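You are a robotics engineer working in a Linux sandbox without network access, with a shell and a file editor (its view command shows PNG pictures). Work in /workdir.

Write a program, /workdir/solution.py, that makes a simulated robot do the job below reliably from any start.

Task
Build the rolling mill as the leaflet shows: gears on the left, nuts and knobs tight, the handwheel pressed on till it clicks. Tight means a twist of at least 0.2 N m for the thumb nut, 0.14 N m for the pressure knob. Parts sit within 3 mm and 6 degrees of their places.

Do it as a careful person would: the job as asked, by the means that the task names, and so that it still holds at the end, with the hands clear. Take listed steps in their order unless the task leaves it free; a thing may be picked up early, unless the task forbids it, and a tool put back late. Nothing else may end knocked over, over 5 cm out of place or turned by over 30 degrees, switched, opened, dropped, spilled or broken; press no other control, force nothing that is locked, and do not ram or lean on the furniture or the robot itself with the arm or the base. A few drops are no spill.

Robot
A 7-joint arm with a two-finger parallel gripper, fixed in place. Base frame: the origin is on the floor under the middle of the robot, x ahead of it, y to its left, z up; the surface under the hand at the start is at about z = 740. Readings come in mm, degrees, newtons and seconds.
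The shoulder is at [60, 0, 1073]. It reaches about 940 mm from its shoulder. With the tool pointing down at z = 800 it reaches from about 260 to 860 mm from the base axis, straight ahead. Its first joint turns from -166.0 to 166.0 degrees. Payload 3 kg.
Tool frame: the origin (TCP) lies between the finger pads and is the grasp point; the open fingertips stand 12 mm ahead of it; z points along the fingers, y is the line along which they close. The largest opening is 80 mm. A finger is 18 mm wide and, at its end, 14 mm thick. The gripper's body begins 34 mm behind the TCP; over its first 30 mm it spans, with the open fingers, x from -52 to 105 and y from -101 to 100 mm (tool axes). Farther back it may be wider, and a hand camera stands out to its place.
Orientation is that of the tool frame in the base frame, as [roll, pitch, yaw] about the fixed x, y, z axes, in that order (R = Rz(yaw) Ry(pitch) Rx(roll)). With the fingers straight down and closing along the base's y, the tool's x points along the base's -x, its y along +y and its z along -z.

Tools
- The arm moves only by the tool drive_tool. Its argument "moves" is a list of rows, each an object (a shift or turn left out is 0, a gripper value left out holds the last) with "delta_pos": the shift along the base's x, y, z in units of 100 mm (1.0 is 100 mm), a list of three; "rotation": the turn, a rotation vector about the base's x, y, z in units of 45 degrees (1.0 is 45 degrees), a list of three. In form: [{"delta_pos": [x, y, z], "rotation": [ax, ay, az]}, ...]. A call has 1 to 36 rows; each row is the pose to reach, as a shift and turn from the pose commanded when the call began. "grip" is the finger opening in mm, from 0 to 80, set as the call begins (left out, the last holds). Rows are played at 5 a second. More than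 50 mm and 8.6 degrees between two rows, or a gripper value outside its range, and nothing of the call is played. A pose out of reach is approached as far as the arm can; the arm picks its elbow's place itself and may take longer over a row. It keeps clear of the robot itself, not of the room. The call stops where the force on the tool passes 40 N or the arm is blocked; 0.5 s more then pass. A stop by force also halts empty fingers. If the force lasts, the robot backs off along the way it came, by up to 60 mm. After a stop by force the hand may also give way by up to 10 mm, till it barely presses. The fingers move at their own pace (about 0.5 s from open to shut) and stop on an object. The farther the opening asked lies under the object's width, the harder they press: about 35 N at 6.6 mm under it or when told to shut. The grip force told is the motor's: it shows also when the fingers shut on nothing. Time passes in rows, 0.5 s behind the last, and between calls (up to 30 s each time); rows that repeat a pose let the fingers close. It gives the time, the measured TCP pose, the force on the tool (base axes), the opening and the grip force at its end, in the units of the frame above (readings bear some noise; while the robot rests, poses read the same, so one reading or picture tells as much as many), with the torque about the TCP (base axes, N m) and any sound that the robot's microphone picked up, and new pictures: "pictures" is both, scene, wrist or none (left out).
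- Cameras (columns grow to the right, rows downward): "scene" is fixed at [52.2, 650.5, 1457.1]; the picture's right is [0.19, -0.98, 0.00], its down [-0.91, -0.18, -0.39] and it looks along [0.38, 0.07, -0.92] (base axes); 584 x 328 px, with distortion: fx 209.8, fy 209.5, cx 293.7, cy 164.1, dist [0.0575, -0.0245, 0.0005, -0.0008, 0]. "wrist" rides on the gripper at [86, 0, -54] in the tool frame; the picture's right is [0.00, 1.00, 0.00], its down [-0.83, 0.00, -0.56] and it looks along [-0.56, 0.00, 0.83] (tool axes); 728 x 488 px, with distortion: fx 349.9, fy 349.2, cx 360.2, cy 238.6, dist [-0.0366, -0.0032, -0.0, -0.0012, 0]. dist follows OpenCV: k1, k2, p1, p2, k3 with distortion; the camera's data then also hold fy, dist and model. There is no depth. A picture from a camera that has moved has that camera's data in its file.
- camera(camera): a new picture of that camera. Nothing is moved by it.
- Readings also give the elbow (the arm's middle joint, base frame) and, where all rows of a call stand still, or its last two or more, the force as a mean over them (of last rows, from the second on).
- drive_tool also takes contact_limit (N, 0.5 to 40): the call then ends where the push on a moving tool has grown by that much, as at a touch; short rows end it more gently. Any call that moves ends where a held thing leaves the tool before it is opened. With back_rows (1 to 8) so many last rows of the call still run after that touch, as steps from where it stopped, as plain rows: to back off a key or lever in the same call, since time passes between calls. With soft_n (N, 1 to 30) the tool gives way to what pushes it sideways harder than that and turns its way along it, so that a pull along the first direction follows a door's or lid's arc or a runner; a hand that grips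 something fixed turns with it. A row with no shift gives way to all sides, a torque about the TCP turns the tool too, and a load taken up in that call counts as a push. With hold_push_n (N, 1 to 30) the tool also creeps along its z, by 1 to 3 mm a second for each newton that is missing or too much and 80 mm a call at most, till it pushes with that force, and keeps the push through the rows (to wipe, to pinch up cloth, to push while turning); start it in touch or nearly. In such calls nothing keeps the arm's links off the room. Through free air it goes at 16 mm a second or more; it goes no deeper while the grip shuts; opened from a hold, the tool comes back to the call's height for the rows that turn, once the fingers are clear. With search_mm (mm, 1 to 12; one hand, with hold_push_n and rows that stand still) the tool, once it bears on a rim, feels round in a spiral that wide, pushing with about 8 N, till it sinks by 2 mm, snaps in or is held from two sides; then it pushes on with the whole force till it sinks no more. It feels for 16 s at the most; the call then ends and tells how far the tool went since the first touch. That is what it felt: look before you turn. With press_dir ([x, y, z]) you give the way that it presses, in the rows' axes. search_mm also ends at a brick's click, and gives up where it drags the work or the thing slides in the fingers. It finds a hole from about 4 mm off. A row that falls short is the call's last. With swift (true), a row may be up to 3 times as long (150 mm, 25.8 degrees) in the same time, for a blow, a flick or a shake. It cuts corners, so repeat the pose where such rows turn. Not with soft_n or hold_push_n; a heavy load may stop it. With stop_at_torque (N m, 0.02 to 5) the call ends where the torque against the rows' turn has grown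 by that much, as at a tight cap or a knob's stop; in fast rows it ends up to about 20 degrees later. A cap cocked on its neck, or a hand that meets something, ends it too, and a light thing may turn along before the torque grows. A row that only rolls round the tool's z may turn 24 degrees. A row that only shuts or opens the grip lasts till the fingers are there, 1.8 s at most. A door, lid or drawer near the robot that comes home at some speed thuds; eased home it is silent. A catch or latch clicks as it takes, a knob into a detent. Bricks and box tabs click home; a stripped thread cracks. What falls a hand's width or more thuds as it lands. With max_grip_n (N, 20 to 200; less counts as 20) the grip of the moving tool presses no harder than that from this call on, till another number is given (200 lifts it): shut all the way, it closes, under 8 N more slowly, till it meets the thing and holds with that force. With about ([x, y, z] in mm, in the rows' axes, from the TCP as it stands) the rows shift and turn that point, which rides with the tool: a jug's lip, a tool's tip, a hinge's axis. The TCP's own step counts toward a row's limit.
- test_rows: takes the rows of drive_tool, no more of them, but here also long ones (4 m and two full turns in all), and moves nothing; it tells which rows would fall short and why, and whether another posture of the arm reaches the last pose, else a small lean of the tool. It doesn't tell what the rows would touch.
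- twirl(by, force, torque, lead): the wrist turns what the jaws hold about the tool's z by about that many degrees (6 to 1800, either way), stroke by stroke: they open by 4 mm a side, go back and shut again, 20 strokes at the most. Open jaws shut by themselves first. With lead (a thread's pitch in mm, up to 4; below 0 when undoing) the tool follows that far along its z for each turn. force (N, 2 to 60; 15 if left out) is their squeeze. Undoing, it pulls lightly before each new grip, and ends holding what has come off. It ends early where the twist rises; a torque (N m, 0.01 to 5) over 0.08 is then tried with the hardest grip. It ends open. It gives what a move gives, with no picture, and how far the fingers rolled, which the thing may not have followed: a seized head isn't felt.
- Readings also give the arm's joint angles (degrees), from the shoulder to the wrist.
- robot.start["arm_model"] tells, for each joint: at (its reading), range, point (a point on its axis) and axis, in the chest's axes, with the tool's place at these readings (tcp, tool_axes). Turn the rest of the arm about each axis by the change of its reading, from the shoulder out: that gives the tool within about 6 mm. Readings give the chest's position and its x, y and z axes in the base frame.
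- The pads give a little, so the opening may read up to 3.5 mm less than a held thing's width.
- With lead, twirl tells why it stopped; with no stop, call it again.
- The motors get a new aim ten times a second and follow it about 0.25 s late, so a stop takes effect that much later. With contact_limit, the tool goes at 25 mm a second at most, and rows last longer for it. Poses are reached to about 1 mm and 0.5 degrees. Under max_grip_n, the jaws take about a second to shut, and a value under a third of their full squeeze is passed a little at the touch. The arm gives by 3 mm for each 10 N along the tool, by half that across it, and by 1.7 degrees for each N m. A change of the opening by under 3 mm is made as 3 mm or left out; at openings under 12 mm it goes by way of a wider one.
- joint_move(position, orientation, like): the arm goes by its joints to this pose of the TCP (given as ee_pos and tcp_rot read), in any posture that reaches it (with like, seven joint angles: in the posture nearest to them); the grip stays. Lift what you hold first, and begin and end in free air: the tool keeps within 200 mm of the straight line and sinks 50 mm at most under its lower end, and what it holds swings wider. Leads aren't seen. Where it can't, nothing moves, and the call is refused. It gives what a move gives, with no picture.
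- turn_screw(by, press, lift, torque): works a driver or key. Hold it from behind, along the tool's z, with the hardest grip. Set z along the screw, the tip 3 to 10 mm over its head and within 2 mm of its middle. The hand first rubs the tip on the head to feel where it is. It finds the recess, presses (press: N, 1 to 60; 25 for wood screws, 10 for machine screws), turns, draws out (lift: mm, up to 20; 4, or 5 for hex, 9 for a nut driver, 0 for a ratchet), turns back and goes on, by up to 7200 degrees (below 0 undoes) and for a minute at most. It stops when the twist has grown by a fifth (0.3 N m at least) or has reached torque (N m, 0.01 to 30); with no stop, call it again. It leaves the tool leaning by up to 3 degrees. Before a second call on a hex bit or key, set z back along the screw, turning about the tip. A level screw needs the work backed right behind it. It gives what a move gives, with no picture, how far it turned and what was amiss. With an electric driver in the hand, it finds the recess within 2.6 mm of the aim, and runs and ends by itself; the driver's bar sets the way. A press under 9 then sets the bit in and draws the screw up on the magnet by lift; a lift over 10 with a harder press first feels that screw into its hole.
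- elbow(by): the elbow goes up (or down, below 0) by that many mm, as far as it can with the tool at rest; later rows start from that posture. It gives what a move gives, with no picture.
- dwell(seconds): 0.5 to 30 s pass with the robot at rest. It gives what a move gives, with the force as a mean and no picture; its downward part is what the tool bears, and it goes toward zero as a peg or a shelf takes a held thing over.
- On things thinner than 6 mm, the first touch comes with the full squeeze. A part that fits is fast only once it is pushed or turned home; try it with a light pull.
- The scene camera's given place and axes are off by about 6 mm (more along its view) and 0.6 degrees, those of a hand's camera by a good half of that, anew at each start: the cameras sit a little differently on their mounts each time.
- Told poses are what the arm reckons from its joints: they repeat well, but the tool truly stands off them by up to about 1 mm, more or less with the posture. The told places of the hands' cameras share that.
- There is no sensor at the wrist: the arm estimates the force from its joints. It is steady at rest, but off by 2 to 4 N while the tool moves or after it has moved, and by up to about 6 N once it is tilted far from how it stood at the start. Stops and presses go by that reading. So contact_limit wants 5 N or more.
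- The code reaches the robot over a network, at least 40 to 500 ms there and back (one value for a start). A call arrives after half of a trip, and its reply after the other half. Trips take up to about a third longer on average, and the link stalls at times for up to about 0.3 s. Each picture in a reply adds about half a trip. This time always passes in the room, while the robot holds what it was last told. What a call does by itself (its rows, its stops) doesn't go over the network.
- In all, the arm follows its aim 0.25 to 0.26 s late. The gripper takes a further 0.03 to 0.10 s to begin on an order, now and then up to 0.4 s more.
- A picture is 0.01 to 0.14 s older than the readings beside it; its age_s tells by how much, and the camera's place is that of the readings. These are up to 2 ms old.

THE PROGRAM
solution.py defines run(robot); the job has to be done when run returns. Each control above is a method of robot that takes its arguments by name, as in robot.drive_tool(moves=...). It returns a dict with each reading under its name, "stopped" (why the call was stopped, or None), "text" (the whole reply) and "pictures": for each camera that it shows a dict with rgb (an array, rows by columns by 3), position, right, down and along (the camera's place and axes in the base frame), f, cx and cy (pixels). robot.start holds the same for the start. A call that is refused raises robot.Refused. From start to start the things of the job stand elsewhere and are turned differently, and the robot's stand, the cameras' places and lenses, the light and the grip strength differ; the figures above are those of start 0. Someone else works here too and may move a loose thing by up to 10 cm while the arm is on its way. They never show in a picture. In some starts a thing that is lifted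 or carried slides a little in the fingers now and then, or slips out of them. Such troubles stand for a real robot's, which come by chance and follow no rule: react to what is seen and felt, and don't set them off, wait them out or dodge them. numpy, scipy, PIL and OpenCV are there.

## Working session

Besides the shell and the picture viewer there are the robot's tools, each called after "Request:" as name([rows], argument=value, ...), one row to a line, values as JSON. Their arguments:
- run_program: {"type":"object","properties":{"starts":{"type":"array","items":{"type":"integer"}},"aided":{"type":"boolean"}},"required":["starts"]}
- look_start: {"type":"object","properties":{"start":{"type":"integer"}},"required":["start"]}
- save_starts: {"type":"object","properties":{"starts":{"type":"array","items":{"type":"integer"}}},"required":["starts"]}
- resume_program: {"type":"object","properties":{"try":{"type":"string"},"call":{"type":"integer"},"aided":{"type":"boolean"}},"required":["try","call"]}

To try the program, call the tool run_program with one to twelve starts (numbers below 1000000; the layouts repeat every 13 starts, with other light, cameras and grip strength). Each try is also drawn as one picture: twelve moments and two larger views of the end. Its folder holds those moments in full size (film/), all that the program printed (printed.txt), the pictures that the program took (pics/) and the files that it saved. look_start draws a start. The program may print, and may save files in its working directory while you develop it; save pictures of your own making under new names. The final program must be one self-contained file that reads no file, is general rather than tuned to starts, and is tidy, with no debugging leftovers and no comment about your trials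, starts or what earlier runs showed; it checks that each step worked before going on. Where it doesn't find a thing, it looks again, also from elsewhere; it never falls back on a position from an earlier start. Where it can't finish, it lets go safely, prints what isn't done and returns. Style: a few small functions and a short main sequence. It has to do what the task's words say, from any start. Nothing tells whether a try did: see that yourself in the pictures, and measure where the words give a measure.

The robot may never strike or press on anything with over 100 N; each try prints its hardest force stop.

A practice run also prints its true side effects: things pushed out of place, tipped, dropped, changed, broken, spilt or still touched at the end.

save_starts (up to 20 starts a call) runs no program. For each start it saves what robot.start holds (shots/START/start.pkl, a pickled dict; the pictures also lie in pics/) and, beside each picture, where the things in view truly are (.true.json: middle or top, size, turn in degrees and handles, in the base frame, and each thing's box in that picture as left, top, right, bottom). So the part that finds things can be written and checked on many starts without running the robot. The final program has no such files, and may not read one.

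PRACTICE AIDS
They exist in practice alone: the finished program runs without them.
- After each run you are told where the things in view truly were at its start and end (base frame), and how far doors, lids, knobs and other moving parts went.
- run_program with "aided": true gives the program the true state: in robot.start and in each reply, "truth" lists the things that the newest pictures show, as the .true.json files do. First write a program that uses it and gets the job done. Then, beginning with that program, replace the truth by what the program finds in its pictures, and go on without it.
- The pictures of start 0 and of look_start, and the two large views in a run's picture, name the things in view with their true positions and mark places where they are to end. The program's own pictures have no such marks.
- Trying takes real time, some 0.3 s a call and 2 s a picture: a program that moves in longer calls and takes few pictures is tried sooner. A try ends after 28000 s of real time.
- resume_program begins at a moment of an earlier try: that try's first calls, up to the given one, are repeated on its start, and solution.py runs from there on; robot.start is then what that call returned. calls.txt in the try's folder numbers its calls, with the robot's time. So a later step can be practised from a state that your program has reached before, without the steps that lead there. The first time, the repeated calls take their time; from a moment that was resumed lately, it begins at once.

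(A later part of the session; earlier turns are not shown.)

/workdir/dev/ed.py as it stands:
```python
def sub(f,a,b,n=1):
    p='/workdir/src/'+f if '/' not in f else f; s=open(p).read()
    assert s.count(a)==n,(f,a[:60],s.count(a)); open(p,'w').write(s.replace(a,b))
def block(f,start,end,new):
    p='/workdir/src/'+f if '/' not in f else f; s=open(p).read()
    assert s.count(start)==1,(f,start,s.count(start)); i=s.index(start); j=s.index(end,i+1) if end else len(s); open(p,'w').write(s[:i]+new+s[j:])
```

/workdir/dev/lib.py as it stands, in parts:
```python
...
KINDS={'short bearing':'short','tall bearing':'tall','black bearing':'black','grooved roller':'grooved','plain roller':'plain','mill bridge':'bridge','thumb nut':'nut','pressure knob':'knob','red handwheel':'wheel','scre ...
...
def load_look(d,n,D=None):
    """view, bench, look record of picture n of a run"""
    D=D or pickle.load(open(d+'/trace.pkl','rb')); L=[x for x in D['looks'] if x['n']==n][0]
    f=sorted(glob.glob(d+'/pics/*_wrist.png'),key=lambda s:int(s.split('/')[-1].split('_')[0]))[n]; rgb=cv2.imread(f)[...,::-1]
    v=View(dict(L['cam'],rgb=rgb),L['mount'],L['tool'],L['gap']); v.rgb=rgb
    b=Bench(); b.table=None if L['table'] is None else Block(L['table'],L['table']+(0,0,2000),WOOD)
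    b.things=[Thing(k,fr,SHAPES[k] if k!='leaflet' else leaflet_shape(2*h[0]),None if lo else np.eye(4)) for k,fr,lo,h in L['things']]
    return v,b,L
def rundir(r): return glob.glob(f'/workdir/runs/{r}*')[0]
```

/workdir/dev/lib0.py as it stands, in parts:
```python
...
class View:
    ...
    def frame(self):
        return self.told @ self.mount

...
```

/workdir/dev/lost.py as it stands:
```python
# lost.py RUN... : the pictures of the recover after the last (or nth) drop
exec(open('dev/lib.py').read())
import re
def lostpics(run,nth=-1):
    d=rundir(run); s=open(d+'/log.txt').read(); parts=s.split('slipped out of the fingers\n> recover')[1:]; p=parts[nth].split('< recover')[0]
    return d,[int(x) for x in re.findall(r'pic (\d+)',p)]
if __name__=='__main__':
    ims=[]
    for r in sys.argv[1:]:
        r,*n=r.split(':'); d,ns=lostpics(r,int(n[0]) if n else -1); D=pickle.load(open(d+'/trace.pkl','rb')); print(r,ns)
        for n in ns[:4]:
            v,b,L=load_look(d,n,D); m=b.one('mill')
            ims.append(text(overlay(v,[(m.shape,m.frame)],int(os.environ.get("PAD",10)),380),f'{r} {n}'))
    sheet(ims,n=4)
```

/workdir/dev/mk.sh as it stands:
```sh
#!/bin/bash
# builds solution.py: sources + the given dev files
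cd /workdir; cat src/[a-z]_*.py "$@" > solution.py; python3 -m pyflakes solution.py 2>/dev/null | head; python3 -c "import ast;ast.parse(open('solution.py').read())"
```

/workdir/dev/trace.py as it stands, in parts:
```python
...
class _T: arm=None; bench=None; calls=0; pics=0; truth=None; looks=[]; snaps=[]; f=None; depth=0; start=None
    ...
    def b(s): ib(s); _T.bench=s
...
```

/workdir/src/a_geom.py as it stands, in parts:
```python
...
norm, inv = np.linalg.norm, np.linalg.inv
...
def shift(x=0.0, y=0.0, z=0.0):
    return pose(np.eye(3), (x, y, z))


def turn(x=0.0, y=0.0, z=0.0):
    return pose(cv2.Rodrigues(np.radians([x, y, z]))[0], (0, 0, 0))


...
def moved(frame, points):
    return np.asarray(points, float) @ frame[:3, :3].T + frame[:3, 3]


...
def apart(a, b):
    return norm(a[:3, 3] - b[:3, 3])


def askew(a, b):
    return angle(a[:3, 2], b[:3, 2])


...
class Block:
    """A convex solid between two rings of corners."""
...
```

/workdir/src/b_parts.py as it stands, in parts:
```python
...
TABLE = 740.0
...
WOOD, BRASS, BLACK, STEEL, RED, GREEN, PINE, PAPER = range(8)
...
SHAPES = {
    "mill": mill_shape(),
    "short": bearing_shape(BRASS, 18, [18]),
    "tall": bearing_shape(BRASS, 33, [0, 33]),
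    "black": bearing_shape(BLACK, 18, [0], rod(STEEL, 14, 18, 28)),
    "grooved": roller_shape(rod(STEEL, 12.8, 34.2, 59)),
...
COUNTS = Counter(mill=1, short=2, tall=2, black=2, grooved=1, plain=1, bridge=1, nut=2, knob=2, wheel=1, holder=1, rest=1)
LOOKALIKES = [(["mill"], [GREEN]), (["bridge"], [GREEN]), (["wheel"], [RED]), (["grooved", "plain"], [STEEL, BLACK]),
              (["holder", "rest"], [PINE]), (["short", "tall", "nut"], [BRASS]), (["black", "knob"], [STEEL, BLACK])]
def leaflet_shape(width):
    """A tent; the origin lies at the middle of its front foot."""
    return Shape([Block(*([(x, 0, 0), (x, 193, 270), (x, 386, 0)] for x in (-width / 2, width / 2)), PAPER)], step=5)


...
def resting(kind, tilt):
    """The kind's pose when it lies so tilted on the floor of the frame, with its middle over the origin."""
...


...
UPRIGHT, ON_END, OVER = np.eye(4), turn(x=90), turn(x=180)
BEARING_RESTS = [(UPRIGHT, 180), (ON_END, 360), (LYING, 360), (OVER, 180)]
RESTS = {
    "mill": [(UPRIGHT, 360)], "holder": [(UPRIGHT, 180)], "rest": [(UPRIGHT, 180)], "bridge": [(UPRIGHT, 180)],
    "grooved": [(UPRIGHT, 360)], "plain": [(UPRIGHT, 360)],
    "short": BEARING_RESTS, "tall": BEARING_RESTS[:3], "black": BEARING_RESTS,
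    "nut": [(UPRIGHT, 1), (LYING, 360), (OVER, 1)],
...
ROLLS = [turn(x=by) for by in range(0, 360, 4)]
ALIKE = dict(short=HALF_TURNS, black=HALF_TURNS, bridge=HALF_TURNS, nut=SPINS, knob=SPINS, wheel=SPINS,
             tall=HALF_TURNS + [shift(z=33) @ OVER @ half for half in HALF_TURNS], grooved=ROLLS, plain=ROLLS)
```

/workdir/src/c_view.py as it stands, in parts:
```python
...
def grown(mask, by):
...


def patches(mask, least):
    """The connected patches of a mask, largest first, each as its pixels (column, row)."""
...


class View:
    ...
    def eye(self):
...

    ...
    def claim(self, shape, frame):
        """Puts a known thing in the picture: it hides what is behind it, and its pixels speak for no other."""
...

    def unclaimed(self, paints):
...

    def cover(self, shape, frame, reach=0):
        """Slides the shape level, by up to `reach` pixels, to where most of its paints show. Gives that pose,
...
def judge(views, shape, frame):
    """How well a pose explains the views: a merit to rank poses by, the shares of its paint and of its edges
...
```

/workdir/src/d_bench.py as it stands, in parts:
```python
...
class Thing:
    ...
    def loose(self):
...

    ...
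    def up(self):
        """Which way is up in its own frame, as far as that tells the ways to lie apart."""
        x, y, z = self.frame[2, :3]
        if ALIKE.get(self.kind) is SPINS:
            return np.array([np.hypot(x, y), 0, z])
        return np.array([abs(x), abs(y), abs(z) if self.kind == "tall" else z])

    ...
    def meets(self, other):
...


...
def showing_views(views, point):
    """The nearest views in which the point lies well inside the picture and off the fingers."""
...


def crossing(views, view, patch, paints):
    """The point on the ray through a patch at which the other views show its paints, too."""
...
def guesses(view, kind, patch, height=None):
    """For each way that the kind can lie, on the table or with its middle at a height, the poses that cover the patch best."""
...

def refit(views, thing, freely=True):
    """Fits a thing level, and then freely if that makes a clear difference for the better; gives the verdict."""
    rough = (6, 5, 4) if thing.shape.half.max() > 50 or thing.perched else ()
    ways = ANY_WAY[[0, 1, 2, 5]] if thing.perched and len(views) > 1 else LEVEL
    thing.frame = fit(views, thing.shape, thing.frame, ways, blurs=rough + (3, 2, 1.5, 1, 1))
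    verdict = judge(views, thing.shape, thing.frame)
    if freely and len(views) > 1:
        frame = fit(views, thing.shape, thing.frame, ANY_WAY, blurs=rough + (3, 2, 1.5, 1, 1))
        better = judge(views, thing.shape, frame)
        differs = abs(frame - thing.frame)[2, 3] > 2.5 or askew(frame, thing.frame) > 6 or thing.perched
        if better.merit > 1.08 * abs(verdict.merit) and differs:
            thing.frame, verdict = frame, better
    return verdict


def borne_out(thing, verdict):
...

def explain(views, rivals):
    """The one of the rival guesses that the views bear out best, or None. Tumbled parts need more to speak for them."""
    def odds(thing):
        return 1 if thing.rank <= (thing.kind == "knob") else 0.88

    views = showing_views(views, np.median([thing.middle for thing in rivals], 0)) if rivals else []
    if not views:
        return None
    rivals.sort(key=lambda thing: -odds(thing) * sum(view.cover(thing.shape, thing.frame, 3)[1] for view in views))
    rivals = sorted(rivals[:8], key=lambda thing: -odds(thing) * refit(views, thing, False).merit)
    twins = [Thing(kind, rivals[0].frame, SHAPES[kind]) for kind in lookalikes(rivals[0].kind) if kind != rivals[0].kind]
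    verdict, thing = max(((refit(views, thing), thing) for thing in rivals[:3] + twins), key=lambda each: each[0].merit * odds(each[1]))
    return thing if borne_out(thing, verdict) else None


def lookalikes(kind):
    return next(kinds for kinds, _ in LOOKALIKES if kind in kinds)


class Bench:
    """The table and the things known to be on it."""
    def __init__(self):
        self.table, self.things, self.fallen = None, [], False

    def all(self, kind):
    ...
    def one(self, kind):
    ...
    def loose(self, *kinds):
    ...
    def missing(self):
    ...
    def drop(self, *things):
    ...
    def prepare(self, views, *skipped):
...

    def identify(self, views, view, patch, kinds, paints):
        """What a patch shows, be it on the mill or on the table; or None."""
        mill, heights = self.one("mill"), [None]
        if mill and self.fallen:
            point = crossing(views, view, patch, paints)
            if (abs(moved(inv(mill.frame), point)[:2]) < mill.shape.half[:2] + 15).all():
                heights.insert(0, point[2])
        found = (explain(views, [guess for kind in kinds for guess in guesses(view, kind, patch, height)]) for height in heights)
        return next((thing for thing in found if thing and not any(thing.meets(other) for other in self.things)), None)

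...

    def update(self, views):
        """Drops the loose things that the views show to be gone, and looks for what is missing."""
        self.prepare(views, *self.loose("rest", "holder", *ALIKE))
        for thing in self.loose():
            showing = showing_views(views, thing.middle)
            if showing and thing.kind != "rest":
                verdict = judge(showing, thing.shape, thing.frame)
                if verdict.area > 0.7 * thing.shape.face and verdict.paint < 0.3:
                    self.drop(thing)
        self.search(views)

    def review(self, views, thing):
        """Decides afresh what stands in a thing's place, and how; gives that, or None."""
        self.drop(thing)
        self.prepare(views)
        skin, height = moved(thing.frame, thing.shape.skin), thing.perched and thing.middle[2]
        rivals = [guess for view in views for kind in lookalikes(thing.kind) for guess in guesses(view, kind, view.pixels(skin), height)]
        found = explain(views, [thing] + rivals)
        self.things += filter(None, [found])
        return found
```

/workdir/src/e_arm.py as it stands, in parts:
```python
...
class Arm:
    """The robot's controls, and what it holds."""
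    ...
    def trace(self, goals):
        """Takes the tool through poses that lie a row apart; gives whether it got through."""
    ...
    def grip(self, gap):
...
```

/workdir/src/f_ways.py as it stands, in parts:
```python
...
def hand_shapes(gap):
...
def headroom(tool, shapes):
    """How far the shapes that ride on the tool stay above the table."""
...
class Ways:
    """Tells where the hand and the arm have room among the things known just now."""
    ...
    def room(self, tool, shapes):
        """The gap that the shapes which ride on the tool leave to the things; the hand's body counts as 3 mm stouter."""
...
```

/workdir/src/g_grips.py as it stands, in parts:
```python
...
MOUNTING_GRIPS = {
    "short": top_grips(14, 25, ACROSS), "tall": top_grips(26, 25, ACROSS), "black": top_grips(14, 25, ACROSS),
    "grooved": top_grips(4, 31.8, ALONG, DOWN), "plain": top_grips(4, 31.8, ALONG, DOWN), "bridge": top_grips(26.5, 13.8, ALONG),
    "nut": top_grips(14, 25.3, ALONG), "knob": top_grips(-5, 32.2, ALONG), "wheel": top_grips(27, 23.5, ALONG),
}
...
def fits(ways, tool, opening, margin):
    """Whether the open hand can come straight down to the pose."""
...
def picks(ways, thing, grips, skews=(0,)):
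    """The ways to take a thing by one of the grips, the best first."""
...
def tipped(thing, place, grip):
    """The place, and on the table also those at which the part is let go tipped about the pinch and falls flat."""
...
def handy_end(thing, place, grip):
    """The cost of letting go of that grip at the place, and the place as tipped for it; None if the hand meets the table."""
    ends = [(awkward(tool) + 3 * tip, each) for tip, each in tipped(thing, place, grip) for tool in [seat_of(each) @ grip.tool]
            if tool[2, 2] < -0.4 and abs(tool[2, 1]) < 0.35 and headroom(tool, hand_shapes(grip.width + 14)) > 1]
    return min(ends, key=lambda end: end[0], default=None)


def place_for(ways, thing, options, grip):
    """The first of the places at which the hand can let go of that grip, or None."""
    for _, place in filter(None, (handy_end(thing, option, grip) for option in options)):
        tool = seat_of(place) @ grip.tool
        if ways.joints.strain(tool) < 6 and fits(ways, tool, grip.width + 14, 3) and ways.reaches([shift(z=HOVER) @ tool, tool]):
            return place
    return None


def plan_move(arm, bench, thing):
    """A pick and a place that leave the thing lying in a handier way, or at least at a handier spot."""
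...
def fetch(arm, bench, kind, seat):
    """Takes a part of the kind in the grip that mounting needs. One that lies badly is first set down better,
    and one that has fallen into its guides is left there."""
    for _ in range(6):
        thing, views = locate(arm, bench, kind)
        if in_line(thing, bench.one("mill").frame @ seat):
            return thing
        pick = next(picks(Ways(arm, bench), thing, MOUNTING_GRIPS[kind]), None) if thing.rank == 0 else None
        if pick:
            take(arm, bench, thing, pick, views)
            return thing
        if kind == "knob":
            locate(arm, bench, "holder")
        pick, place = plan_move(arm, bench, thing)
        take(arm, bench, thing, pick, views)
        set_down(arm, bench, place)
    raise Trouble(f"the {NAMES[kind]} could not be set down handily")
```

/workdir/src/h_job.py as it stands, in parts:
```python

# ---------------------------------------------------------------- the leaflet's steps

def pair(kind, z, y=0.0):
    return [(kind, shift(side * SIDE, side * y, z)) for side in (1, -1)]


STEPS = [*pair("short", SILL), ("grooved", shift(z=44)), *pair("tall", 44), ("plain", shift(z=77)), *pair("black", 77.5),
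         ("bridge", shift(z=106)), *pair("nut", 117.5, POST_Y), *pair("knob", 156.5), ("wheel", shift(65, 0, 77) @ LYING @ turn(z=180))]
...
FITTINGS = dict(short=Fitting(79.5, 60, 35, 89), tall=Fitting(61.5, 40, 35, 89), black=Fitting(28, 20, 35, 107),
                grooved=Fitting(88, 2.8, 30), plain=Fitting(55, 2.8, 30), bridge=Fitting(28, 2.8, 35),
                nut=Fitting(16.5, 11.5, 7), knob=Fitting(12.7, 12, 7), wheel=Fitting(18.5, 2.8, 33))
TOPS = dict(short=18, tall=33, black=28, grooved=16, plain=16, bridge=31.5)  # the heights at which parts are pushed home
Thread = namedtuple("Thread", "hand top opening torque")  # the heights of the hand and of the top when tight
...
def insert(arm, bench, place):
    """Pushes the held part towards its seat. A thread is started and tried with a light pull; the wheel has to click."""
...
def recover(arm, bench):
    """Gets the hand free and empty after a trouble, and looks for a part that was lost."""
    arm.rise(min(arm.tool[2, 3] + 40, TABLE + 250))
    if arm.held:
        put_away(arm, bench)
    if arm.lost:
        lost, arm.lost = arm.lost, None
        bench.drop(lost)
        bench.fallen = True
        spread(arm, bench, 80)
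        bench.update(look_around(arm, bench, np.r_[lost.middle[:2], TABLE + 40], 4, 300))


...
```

View /workdir/dev/a.png

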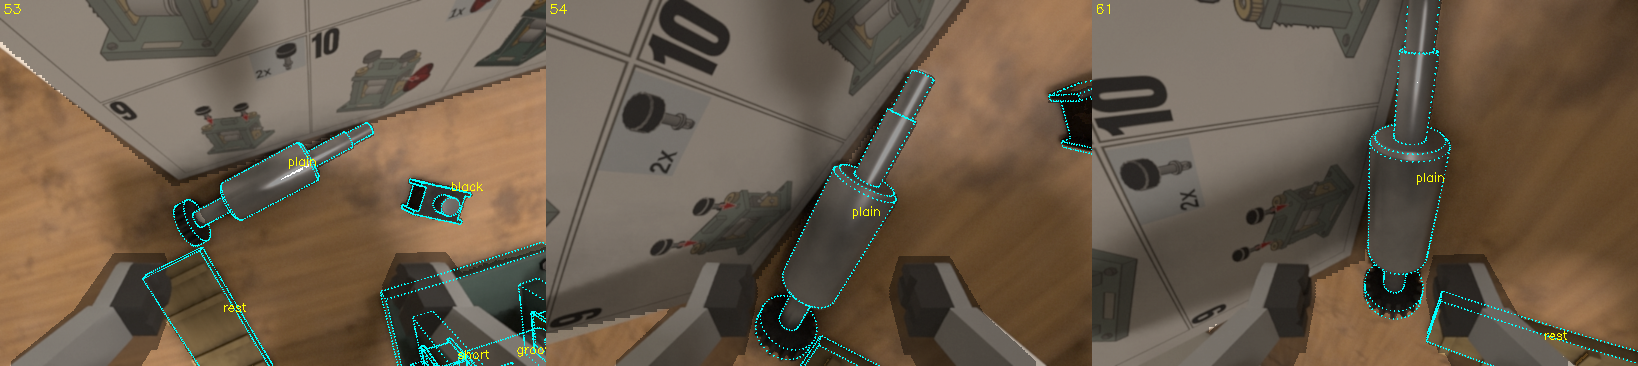

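```bash
cd /workdir; export OMP_NUM_THREADS=1; sed -i "s/s.split('slipped out of the fingers\\\\n> recover')/re.split(r'slipped out of the fingers\\\\n *> recover',s)/" dev/lost.py; PAD=90 python3 dev/lost.py 037_start55 031_start33
```

```text
037_start55 [46, 47, 48, 49]
031_start33 [115, 116, 117]
```

View /workdir/dev/a.png

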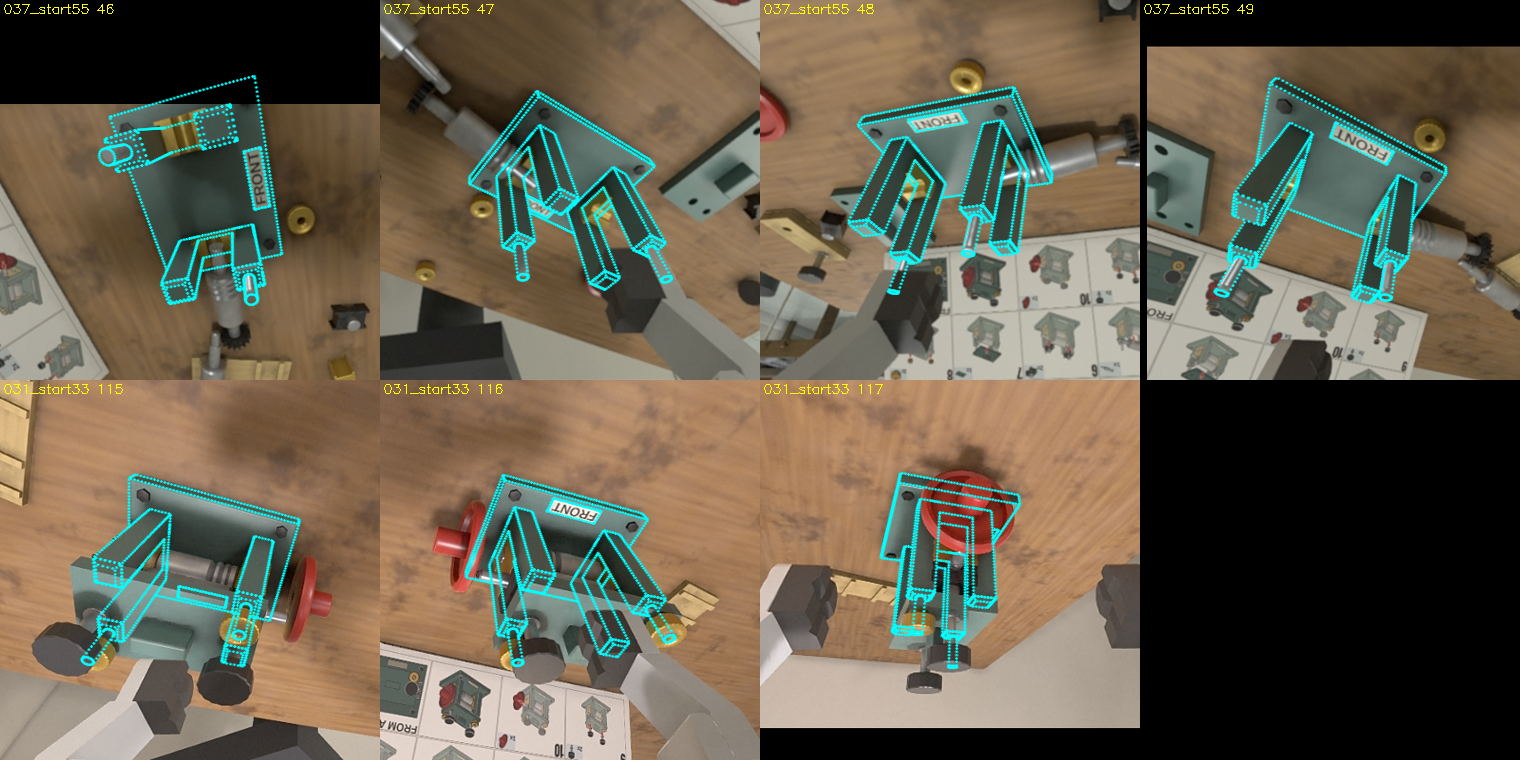

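```bash
cd /workdir; export OMP_NUM_THREADS=1; cat dev/p4.py; cat dev/s1.py; python3 - <<'EOF'
exec(open('/workdir/dev/ed.py').read())
# steps and fittings move up to the parts
s=open('/workdir/src/h_job.py').read()
i=s.index('def pair('); j=s.index('TOPS = dict')
chunk=s[i:j]; open('/workdir/src/h_job.py','w').write(s[:i].replace("the leaflet's steps","mounting")+s[j:])
open('/workdir/src/b_parts.py','a').write('\n\n# ---------------------------------------------------------------- the leaflet\'s steps\n\n'+chunk)
sub('b_parts.py','''    "grooved": [(UPRIGHT, 360)], "plain": [(UPRIGHT, 360)],
    "short": BEARING_RESTS,''','''    "grooved": ROLLER_RESTS, "plain": ROLLER_RESTS, "short": BEARING_RESTS,''')
sub('b_parts.py','''RESTS = {
''','''ROLLER_RESTS = [(turn(y=lean), 360) for lean in (0, -14, 14)]
RESTS = {
''')
sub('b_parts.py','ROLLER_RESTS = [(turn(y=lean), 360) for lean in (0, -14, 14)]','ROLLER_RESTS = [(UPRIGHT, 360), (turn(y=-14), 360), (turn(y=14), 360)]')
sub('d_bench.py','''        return np.array([abs(x), abs(y), abs(z) if''','''        if ALIKE.get(self.kind) is ROLLS:
            return np.array([abs(x), 0, np.hypot(y, z)])
        return np.array([abs(x), abs(y), abs(z) if''')
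sub('d_bench.py','''def refit(views''','''def lodged(mill, kind, seat):
    """The poses in which a part may be caught on its way to a seat, straight or tipped."""
    shape = SHAPES[kind]
    return [Thing(kind, mill.frame @ seat @ shift(*shape.middle) @ shift(z=lead) @ turn(x=tip) @ shift(*-shape.middle), shape)
            for lead in np.arange(0, FITTINGS[kind].entry + 6, 4) for tip in ((0,) if ALIKE[kind] is ROLLS else (0, -25, 25, -50, 50))]


def refit(views''')
block('d_bench.py','def explain(views, rivals):','def lookalikes','''def explain(views, rivals, fallen):
    """The one of the rival guesses that the views bear out best, or None.
    A tumbled part needs more to speak for it, unless one of its kind has fallen."""
    def odds(thing):
        return 1 if thing.kind in fallen or thing.rank <= (thing.kind == "knob") else 0.88

    def promise(thing):
        if thing.perched:
            return judge(views, thing.shape, thing.frame).merit
        return sum(view.cover(thing.shape, thing.frame, 3)[1] for view in views)

    views = showing_views(views, np.median([thing.middle for thing in rivals], 0)) if rivals else []
    if not views:
        return None
    rivals.sort(key=lambda thing: -odds(thing) * promise(thing))
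    rivals = sorted(rivals[:8], key=lambda thing: -odds(thing) * refit(views, thing, False).merit)
    twins = [Thing(kind, rivals[0].frame, SHAPES[kind]) for kind in lookalikes(rivals[0].kind) if kind != rivals[0].kind]
    verdict, thing = max(((refit(views, thing), thing) for thing in rivals[:3] + twins), key=lambda each: each[0].merit * odds(each[1]))
    return thing if borne_out(thing, verdict) else None


''')
sub('d_bench.py','None, [], False','None, [], set()')
block('d_bench.py','    def identify(','    def update(','''    def admit(self, views, rivals):
        """Takes on the best of the guesses, if the views bear it out and its place is free; gives whether it did."""
        thing = explain(views, rivals, self.fallen)
        if not thing or any(thing.meets(other) for other in self.things):
            return False
        self.things.append(thing)
        for view in views:
            view.claim(thing.shape, thing.frame)
        return True

    def identify(self, views, view, patch, kinds, paints):
        """Tries to tell what a patch shows, be it on the mill or on the table."""
        mill, heights = self.one("mill"), [None]
        if mill and self.fallen:
            point = crossing(views, view, patch, paints)
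            if (abs(moved(inv(mill.frame), point)[:2]) < mill.shape.half[:2] + 15).all():
                heights.insert(0, point[2])
        return any(self.admit(views, [guess for kind in kinds for guess in guesses(view, kind, patch, height)]) for height in heights)

    def search(self, views, wanted=tuple(COUNTS)):
        """Looks for those of the wanted kinds that are missing: a fallen one first over its seats,
        then the large ones first, and first in patches that show whole."""
        self.prepare(views)
        for kind, seat in STEPS:
            if kind in self.fallen and kind in self.missing() and all(thing.seat is not seat for thing in self.things):
                self.admit(views, lodged(self.one("mill"), kind, seat))
        for (kinds, paints), whole, view in itertools.product(LOOKALIKES, (True, False), views):
            if not set(kinds) & set(wanted) & set(self.missing()):
                continue
            least = 0.25 * min(SHAPES[kind].face for kind in kinds) * (view.focal[0] / (view.eye[2] - TABLE)) ** 2
            border = grown(np.pad(~view.clear[1:-1, 1:-1], 1, constant_values=True), 3)
            for patch in patches(view.unclaimed(paints), least):
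                if border[patch[:, 1], patch[:, 0]].any() != whole:
                    self.identify(views, view, patch, kinds, paints)

''')
sub('d_bench.py','found = explain(views, [thing] + rivals)','found = explain(views, [thing] + rivals, self.fallen)')
sub('h_job.py','bench.fallen = True','bench.fallen.add(lost.kind)')
sub('g_grips.py','and headroom(tool, hand_shapes(grip.width + 14)) > 1]','and headroom(tool, hand_shapes(grip.width + 14)) > -2]')
sub('g_grips.py','fits(ways, tool, grip.width + 14, 3) and','fits(ways, shift(z=3) @ tool, grip.width + 14, 3) and')
EOF
cat > dev/h2.py <<'EOF'
# h2.py RUNPREFIX : replays the search after every loss
__name__='x'
exec(open('dev/lost.py').read())
for d in sorted(sum([glob.glob('runs/'+a+'*') for a in sys.argv[1:]],[])):
    s=open(d+'/log.txt').read(); D=pickle.load(open(d+'/trace.pkl','rb'))
    for m in re.finditer(r'slipped out of the fingers\n *> recover(.*?)< recover',s,re.S):
        step=int(re.findall(r'STEP (\d+)',s[:m.start()])[-1]); kind,seat=STEPS[step]; ns=[int(x) for x in re.findall(r'pic (\d+)',m[1])]
        if not ns: continue
        vs=[load_look(d,n,D) for n in ns]; b=vs[0][1]; views=[v[0] for v in vs]; mill=b.one('mill'); b.fallen={kind}
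        for t in b.things:
            if t.seat is not None and t.kind in ALIKE: t.seat=min((x for k,x in STEPS if k==t.kind),key=lambda x:apart(mill.frame@x,t.frame))
        tr={tuple(t['centre']):t for v in vs for t in (v[2]['truth'] or []) if KINDS[t['name']]==kind}
        tr=[t for t in tr.values() if not any(norm(x.middle-t['centre'])<5 for x in b.all(kind))]
        old=list(b.things); t0=time.time(); b.update(views)
        print(d[5:],kind,'true',[(moved(inv(mill.frame),t['centre']).round().tolist(),t['tilt']) for t in tr],'found',[(t.kind,moved(inv(mill.frame),t.middle).round().tolist(),round(askew(t.frame,np.eye(4))),t.rank) for t in b.things if t not in old],'gone',[t.kind for t in old if t not in b.things],f'{time.time()-t0:.0f}s')
EOF
python3 -u dev/h2.py 037 031_start33
```

```text
# offline: flips for each kind and rank at a free spot
exec(open('dev/lib.py').read())
d=rundir('026_start28'); D=pickle.load(open(d+'/trace.pkl','rb')); S=D['snaps'][9]
class R: start=D['start']
arm=Arm(R); M=[fr for k,fr,*_ in S['things'] if k=='mill'][0]
for kind in sys.argv[1:]:
  for rank in range(1,len(RESTS[kind])):
   for yaw in (0,100):
    b=Bench(); b.table=Block(S['table'],S['table']+(0,0,2000),WOOD)
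    b.things=[Thing(k,fr,SHAPES[k] if k!='leaflet' else leaflet_shape(2*h[0]),None if lo else np.eye(4)) for k,fr,lo,h in S['things'] if k!=kind]
    t=Thing(kind,M@shift(-60,-150)@turn(z=yaw)@resting(kind,RESTS[kind][rank][0]),SHAPES[kind]); b.things.append(t); t0=time.time()
    try:
        pick,place=plan_move(arm,b,t); e=Thing(kind,seat_of(place),t.shape)
        print(kind,rank,yaw,'->',e.rank,'w',pick.grip.width,'lean',round(askew(approach(pick.frame,pick),DOWN)),round(askew(seat_of(place)@pick.grip.tool,DOWN)),'up',e.up,(inv(M)@e.frame)[:2,3],f'{time.time()-t0:.1f}s')
    except Trouble as e: print(kind,rank,yaw,e,f'{time.time()-t0:.1f}s')
# s1.py RUN n,n,.. [kinds to drop]: search in logged pictures
exec(open('dev/lib.py').read())
d=rundir(sys.argv[1]); D=pickle.load(open(d+'/trace.pkl','rb')); ns=list(map(int,sys.argv[2].split(',')))
vs=[load_look(d,n,D) for n in ns]; b=vs[-1][1]; views=[v[0] for v in vs]; b.fallen=True
b.drop(*[t for t in b.things if t.kind in sys.argv[3:] and t.loose])
print('missing',b.missing()); t0=time.time(); before=list(b.things); b.update(views); print('missing',b.missing(),time.time()-t0)
M=b.one('mill').frame
for t in b.things:
    if t not in before:
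        tr=[x for v in vs for x in (v[2]['truth'] or []) if KINDS.get(x['name'])==t.kind]
        x=min(tr,key=lambda x:norm(x['centre']-t.middle)) if tr else None
        print(t.kind,moved(inv(M),t.middle),t.rank,t.perched,x and (t.middle-x['centre'],x['tilt'],angle(t.frame[:3,2],(0,0,1))))
b.prepare(views)
sheet([whole(v,[t for t in b.things if t not in before],.75) for v in views],n=2)
031_start33 nut true [([-62.0, -77.0, 7.0], 0)] found [('nut', [-62.0, -75.0, 7.0], 0, 0)] gone [] 2s
031_start33 wheel true [([104.0, -2.0, 42.0], 90)] found [('wheel', [104.0, -1.0, 41.0], 90, 1)] gone [] 3s
037_start49 nut true [([48.0, 27.0, 133.0], 0)] found [] gone [] 16s
037_start51 short true [([49.0, 2.0, 110.0], 15)] found [('short', [48.0, 1.0, 109.0], 14, 0)] gone [] 4s
037_start51 grooved true [([-6.0, 1.0, 44.0], 90)] found [('grooved', [1.0, 4.0, 35.0], 17, 1)] gone [] 8s
037_start52 black true [([-46.0, -2.0, 103.0], 47)] found [('black', [-48.0, -3.0, 102.0], 47, 1)] gone [] 3s
037_start53 black true [([-46.0, -3.0, 103.0], 47)] found [('black', [-48.0, -3.0, 102.0], 47, 1)] gone [] 3s
037_start54 nut true [([-48.0, -27.0, 133.0], 0)] found [] gone [] 12s
037_start55 short true [([119.0, -121.0, 12.0], 90)] found [('short', [119.0, -122.0, 12.0], 90, 2)] gone [] 7s
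037_start55 grooved true [([-104.0, 4.0, 32.0], 75)] found [('grooved', [-105.0, 3.0, 31.0], 16, 1)] gone [] 6s
037_start56 plain true [([5.0, 1.0, 77.0], 90)] found [] gone [] 34s
037_start57 plain true [([-134.0, 184.0, 16.0], 90)] found [('plain', [-133.0, 184.0, 15.0], 1, 0), ('black', [-17.0, 129.0, 14.0], 0, 0)] gone ['black'] 8s
037_start58 short true [([10.0, 191.0, 9.0], 0)] found [('short', [10.0, 190.0, 9.0], 0, 0)] gone [] 6s
037_start58 short true [([35.0, -141.0, 9.0], 180)] found [('short', [35.0, -142.0, 9.0], 180, 3)] gone [] 7s
037_start58 short true [([-112.0, -35.0, 9.0], 180)] found [('short', [-112.0, -37.0, 9.0], 180, 3)] gone [] 4s
037_start60 tall true [([-80.0, 105.0, 16.0], 0)] found [('tall', [-79.0, 105.0, 16.0], 0, 0)] gone [] 7s
037_start60 nut true [([46.0, 27.0, 133.0], 0)] found [] gone [] 13s
037_start61 plain true [([7.0, 1.0, 77.0], 90)] found [] gone [] 35s
```

```bash
cd /workdir; export OMP_NUM_THREADS=1; python3 - <<'EOF'
exec(open('/workdir/dev/ed.py').read())
sub('d_bench.py','''        if not thing or any(thing.meets(other) for other in self.things):''','''        if not thing or any(thing.meets(other) for other in self.things if other.kind in ALIKE or thing.kind not in self.fallen):''')
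EOF
sed -i 's/b.fallen=True/b.fallen=set(sys.argv[3:])/' dev/s1.py
python3 -u dev/h2.py 037_start49 037_start51 037_start54 037_start56 037_start60 037_start61
```

```text
037_start49 nut true [([48.0, 27.0, 133.0], 0)] found [('nut', [47.0, 26.0, 132.0], 0, 0)] gone [] 2s
037_start51 short true [([49.0, 2.0, 110.0], 15)] found [('short', [48.0, 1.0, 109.0], 14, 0)] gone [] 4s
037_start51 grooved true [([-6.0, 1.0, 44.0], 90)] found [('grooved', [1.0, 4.0, 35.0], 17, 1)] gone [] 8s
037_start54 nut true [([-48.0, -27.0, 133.0], 0)] found [('nut', [-47.0, -27.0, 132.0], 0, 0)] gone [] 2s
037_start56 plain true [([5.0, 1.0, 77.0], 90)] found [('plain', [6.0, -0.0, 76.0], 0, 0)] gone [] 3s
037_start60 tall true [([-80.0, 105.0, 16.0], 0)] found [('tall', [-79.0, 105.0, 16.0], 0, 0)] gone [] 7s
037_start60 nut true [([46.0, 27.0, 133.0], 0)] found [('nut', [48.0, 27.0, 132.0], 0, 0)] gone [] 2s
037_start61 plain true [([7.0, 1.0, 77.0], 90)] found [('plain', [6.0, 1.0, 76.0], 0, 0)] gone [] 3s
```

```bash
cd /workdir; export OMP_NUM_THREADS=1; cat > dev/h3.py <<'EOF'
exec(open('dev/lib.py').read())
d=rundir('037_start51'); D=pickle.load(open(d+'/trace.pkl','rb')); vs=[load_look(d,n,D) for n in (40,41,42,43)]; b=vs[0][1]; views=[v[0] for v in vs]; mill=b.one('mill'); b.prepare(views)
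R=lodged(mill,'grooved',STEPS[2][1]); sv=showing_views(views,np.median([t.middle for t in R],0)); print(len(sv))
R.sort(key=lambda t:-judge(sv,t.shape,t.frame).merit)
for t in R[:8]:
    a=moved(inv(mill.frame),t.middle); m0=judge(sv,t.shape,t.frame).merit; v=refit(sv,t,False); c=moved(inv(mill.frame),t.middle); v2=refit(sv,t); print(a,round(m0),c,round(v.merit),moved(inv(mill.frame),t.middle),round(v2.merit),t.rank,[o.kind for o in b.things if t.meets(o)])
t=explain(views,lodged(mill,'grooved',STEPS[2][1]),{'grooved'}); print(t and (t.kind,moved(inv(mill.frame),t.middle)))
print([(t.kind,moved(inv(mill.frame),t.middle)) for t in b.things if t.kind in('short','plain')])
EOF
python3 dev/h3.py
```

```text
4
[-6.5  0.  44. ] 9962 [-7.41 -0.13 42.44] 12639 [-7.43 -0.13 42.43] 12668 0 ['short', 'short']
[-6.5  0.  48. ] 8177 [-7.41 -0.13 42.45] 12637 [-7.43 -0.13 42.43] 12665 0 ['short', 'short']
[-6.5  0.  52. ] 6687 [-7.4  -0.12 42.47] 12625 [-7.43 -0.14 42.43] 12680 0 ['short', 'short']
[-6.5  0.  56. ] 5730 [-7.29 -1.29 45.07] 10505 [-7.42 -0.13 42.43] 12650 0 ['short', 'short']
[-6.5  0.  60. ] 4429 [-7.23  0.12 55.75] 6233 [-7.44 -0.09 42.43] 12648 0 ['short', 'short']
[-6.5  0.  64. ] 3014 [-7.2   1.99 62.65] 4149 [-7.18  5.39 58.41] 5411 0 ['mill']
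[-6.5  0.  68. ] 2083 [-6.89  0.54 65.36] 3239 [-7.35  1.93 63.15] 3963 0 ['mill']
[-6.5  0.  72. ] -217 [-6.7   0.47 66.92] 2477 [-7.36  2.46 62.45] 4136 0 ['mill']
('grooved', array([-7.43, -0.14, 42.43]))
[('plain', array([-205.09,  -44.9 ,   23.82])), ('short', array([47.5,  0. , 35. ])), ('short', array([-47.5,   0. ,  35. ]))]
```

```bash
cd /workdir; export OMP_NUM_THREADS=1; python3 - <<'EOF'
exec(open('/workdir/dev/ed.py').read())
sub('d_bench.py','if other.kind in ALIKE or thing.kind not in self.fallen','if other.loose or thing.kind not in self.fallen')
EOF
python3 -u dev/h2.py 037_start51
cat > dev/p5.py <<'EOF'
# p5.py SEED COUNT: random falls, is there a pick?
exec(open('dev/lib.py').read())
rng=np.random.default_rng(int(sys.argv[1])); runs=[d for d in sorted(glob.glob('runs/032*')) if d[-2:] not in('46','49','51')]
def case(seed):
    rng=np.random.default_rng(seed)
    d=runs[rng.integers(len(runs))]; D=pickle.load(open(d+'/trace.pkl','rb')); step=int(rng.integers(14)); S=D['snaps'][step]
    class R: start=D['start']
    arm=Arm(R); b=Bench(); b.table=Block(S['table'],S['table']+(0,0,2000),WOOD)
    b.things=[Thing(k,fr,SHAPES[k] if k!='leaflet' else leaflet_shape(2*h[0]),None if lo else np.eye(4)) for k,fr,lo,h in S['things']]
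    kind,seat=STEPS[step]; M=b.one('mill').frame; old=min(b.loose(kind),key=lambda t:apart(t.frame,M)); b.drop(old)
    for _ in range(300):
        f=rng.choice([rng.random(),1]); p=moved(inv(M),old.middle)[:2]*(1-f)+seat[:2,3]*f+rng.normal(0,40,2)
        rank=0 if kind in('grooved','plain','bridge') else int(rng.integers(len(RESTS[kind])))
        if kind=='knob': rank=int(rng.choice([1,2]))
        if kind=='wheel': rank=int(rng.choice([0,1]))
        on=abs(p[0])<72 and abs(p[1])<57
        t=Thing(kind,M@shift(*p,12*on)@turn(z=rng.uniform(0,360))@resting(kind,RESTS[kind][rank][0]),SHAPES[kind]); sk=moved(t.frame@shift(),t.shape.skin)+(0,0,1)
        if all(o.shape.room(moved(inv(o.frame),sk),5)>0 for o in b.things): break
    else: return None
    b.things.append(t); return d,step,arm,b,t,p,on
if __name__=='__main__':
  for seed in range(int(sys.argv[1]),int(sys.argv[1])+int(sys.argv[2])):
    c=case(seed)
    if not c: continue
    d,step,arm,b,t,p,on=c; t0=time.time()
    try:
        pick=next(picks(Ways(arm,b),t,MOUNTING_GRIPS[t.kind]),None) if t.rank==0 else None
        r='direct' if pick else plan_move(arm,b,t) and 'move'
    except Trouble as e: r='FAIL'
    print(seed,d[-2:],step,t.kind,t.rank,p.round(),'plate' if on else '',r,f'{time.time()-t0:.0f}s',flush=True)
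EOF
nohup python3 -u dev/p5.py 0 200 > dev/p5.log 2>&1 &
dev/mk.sh dev/trace.py; cp -r src old/src_041; sleep 20; cat dev/p5.log
```

```text
037_start51 short true [([49.0, 2.0, 110.0], 15)] found [('short', [48.0, 1.0, 109.0], 14, 0)] gone [] 4s
037_start51 grooved true [([-6.0, 1.0, 44.0], 90)] found [('grooved', [-7.0, -0.0, 42.0], 0, 0)] gone [] 3s
0 48 8 bridge 0 [152.  71.]  move 5s
1 44 7 black 0 [-107.   32.]  move 3s
```

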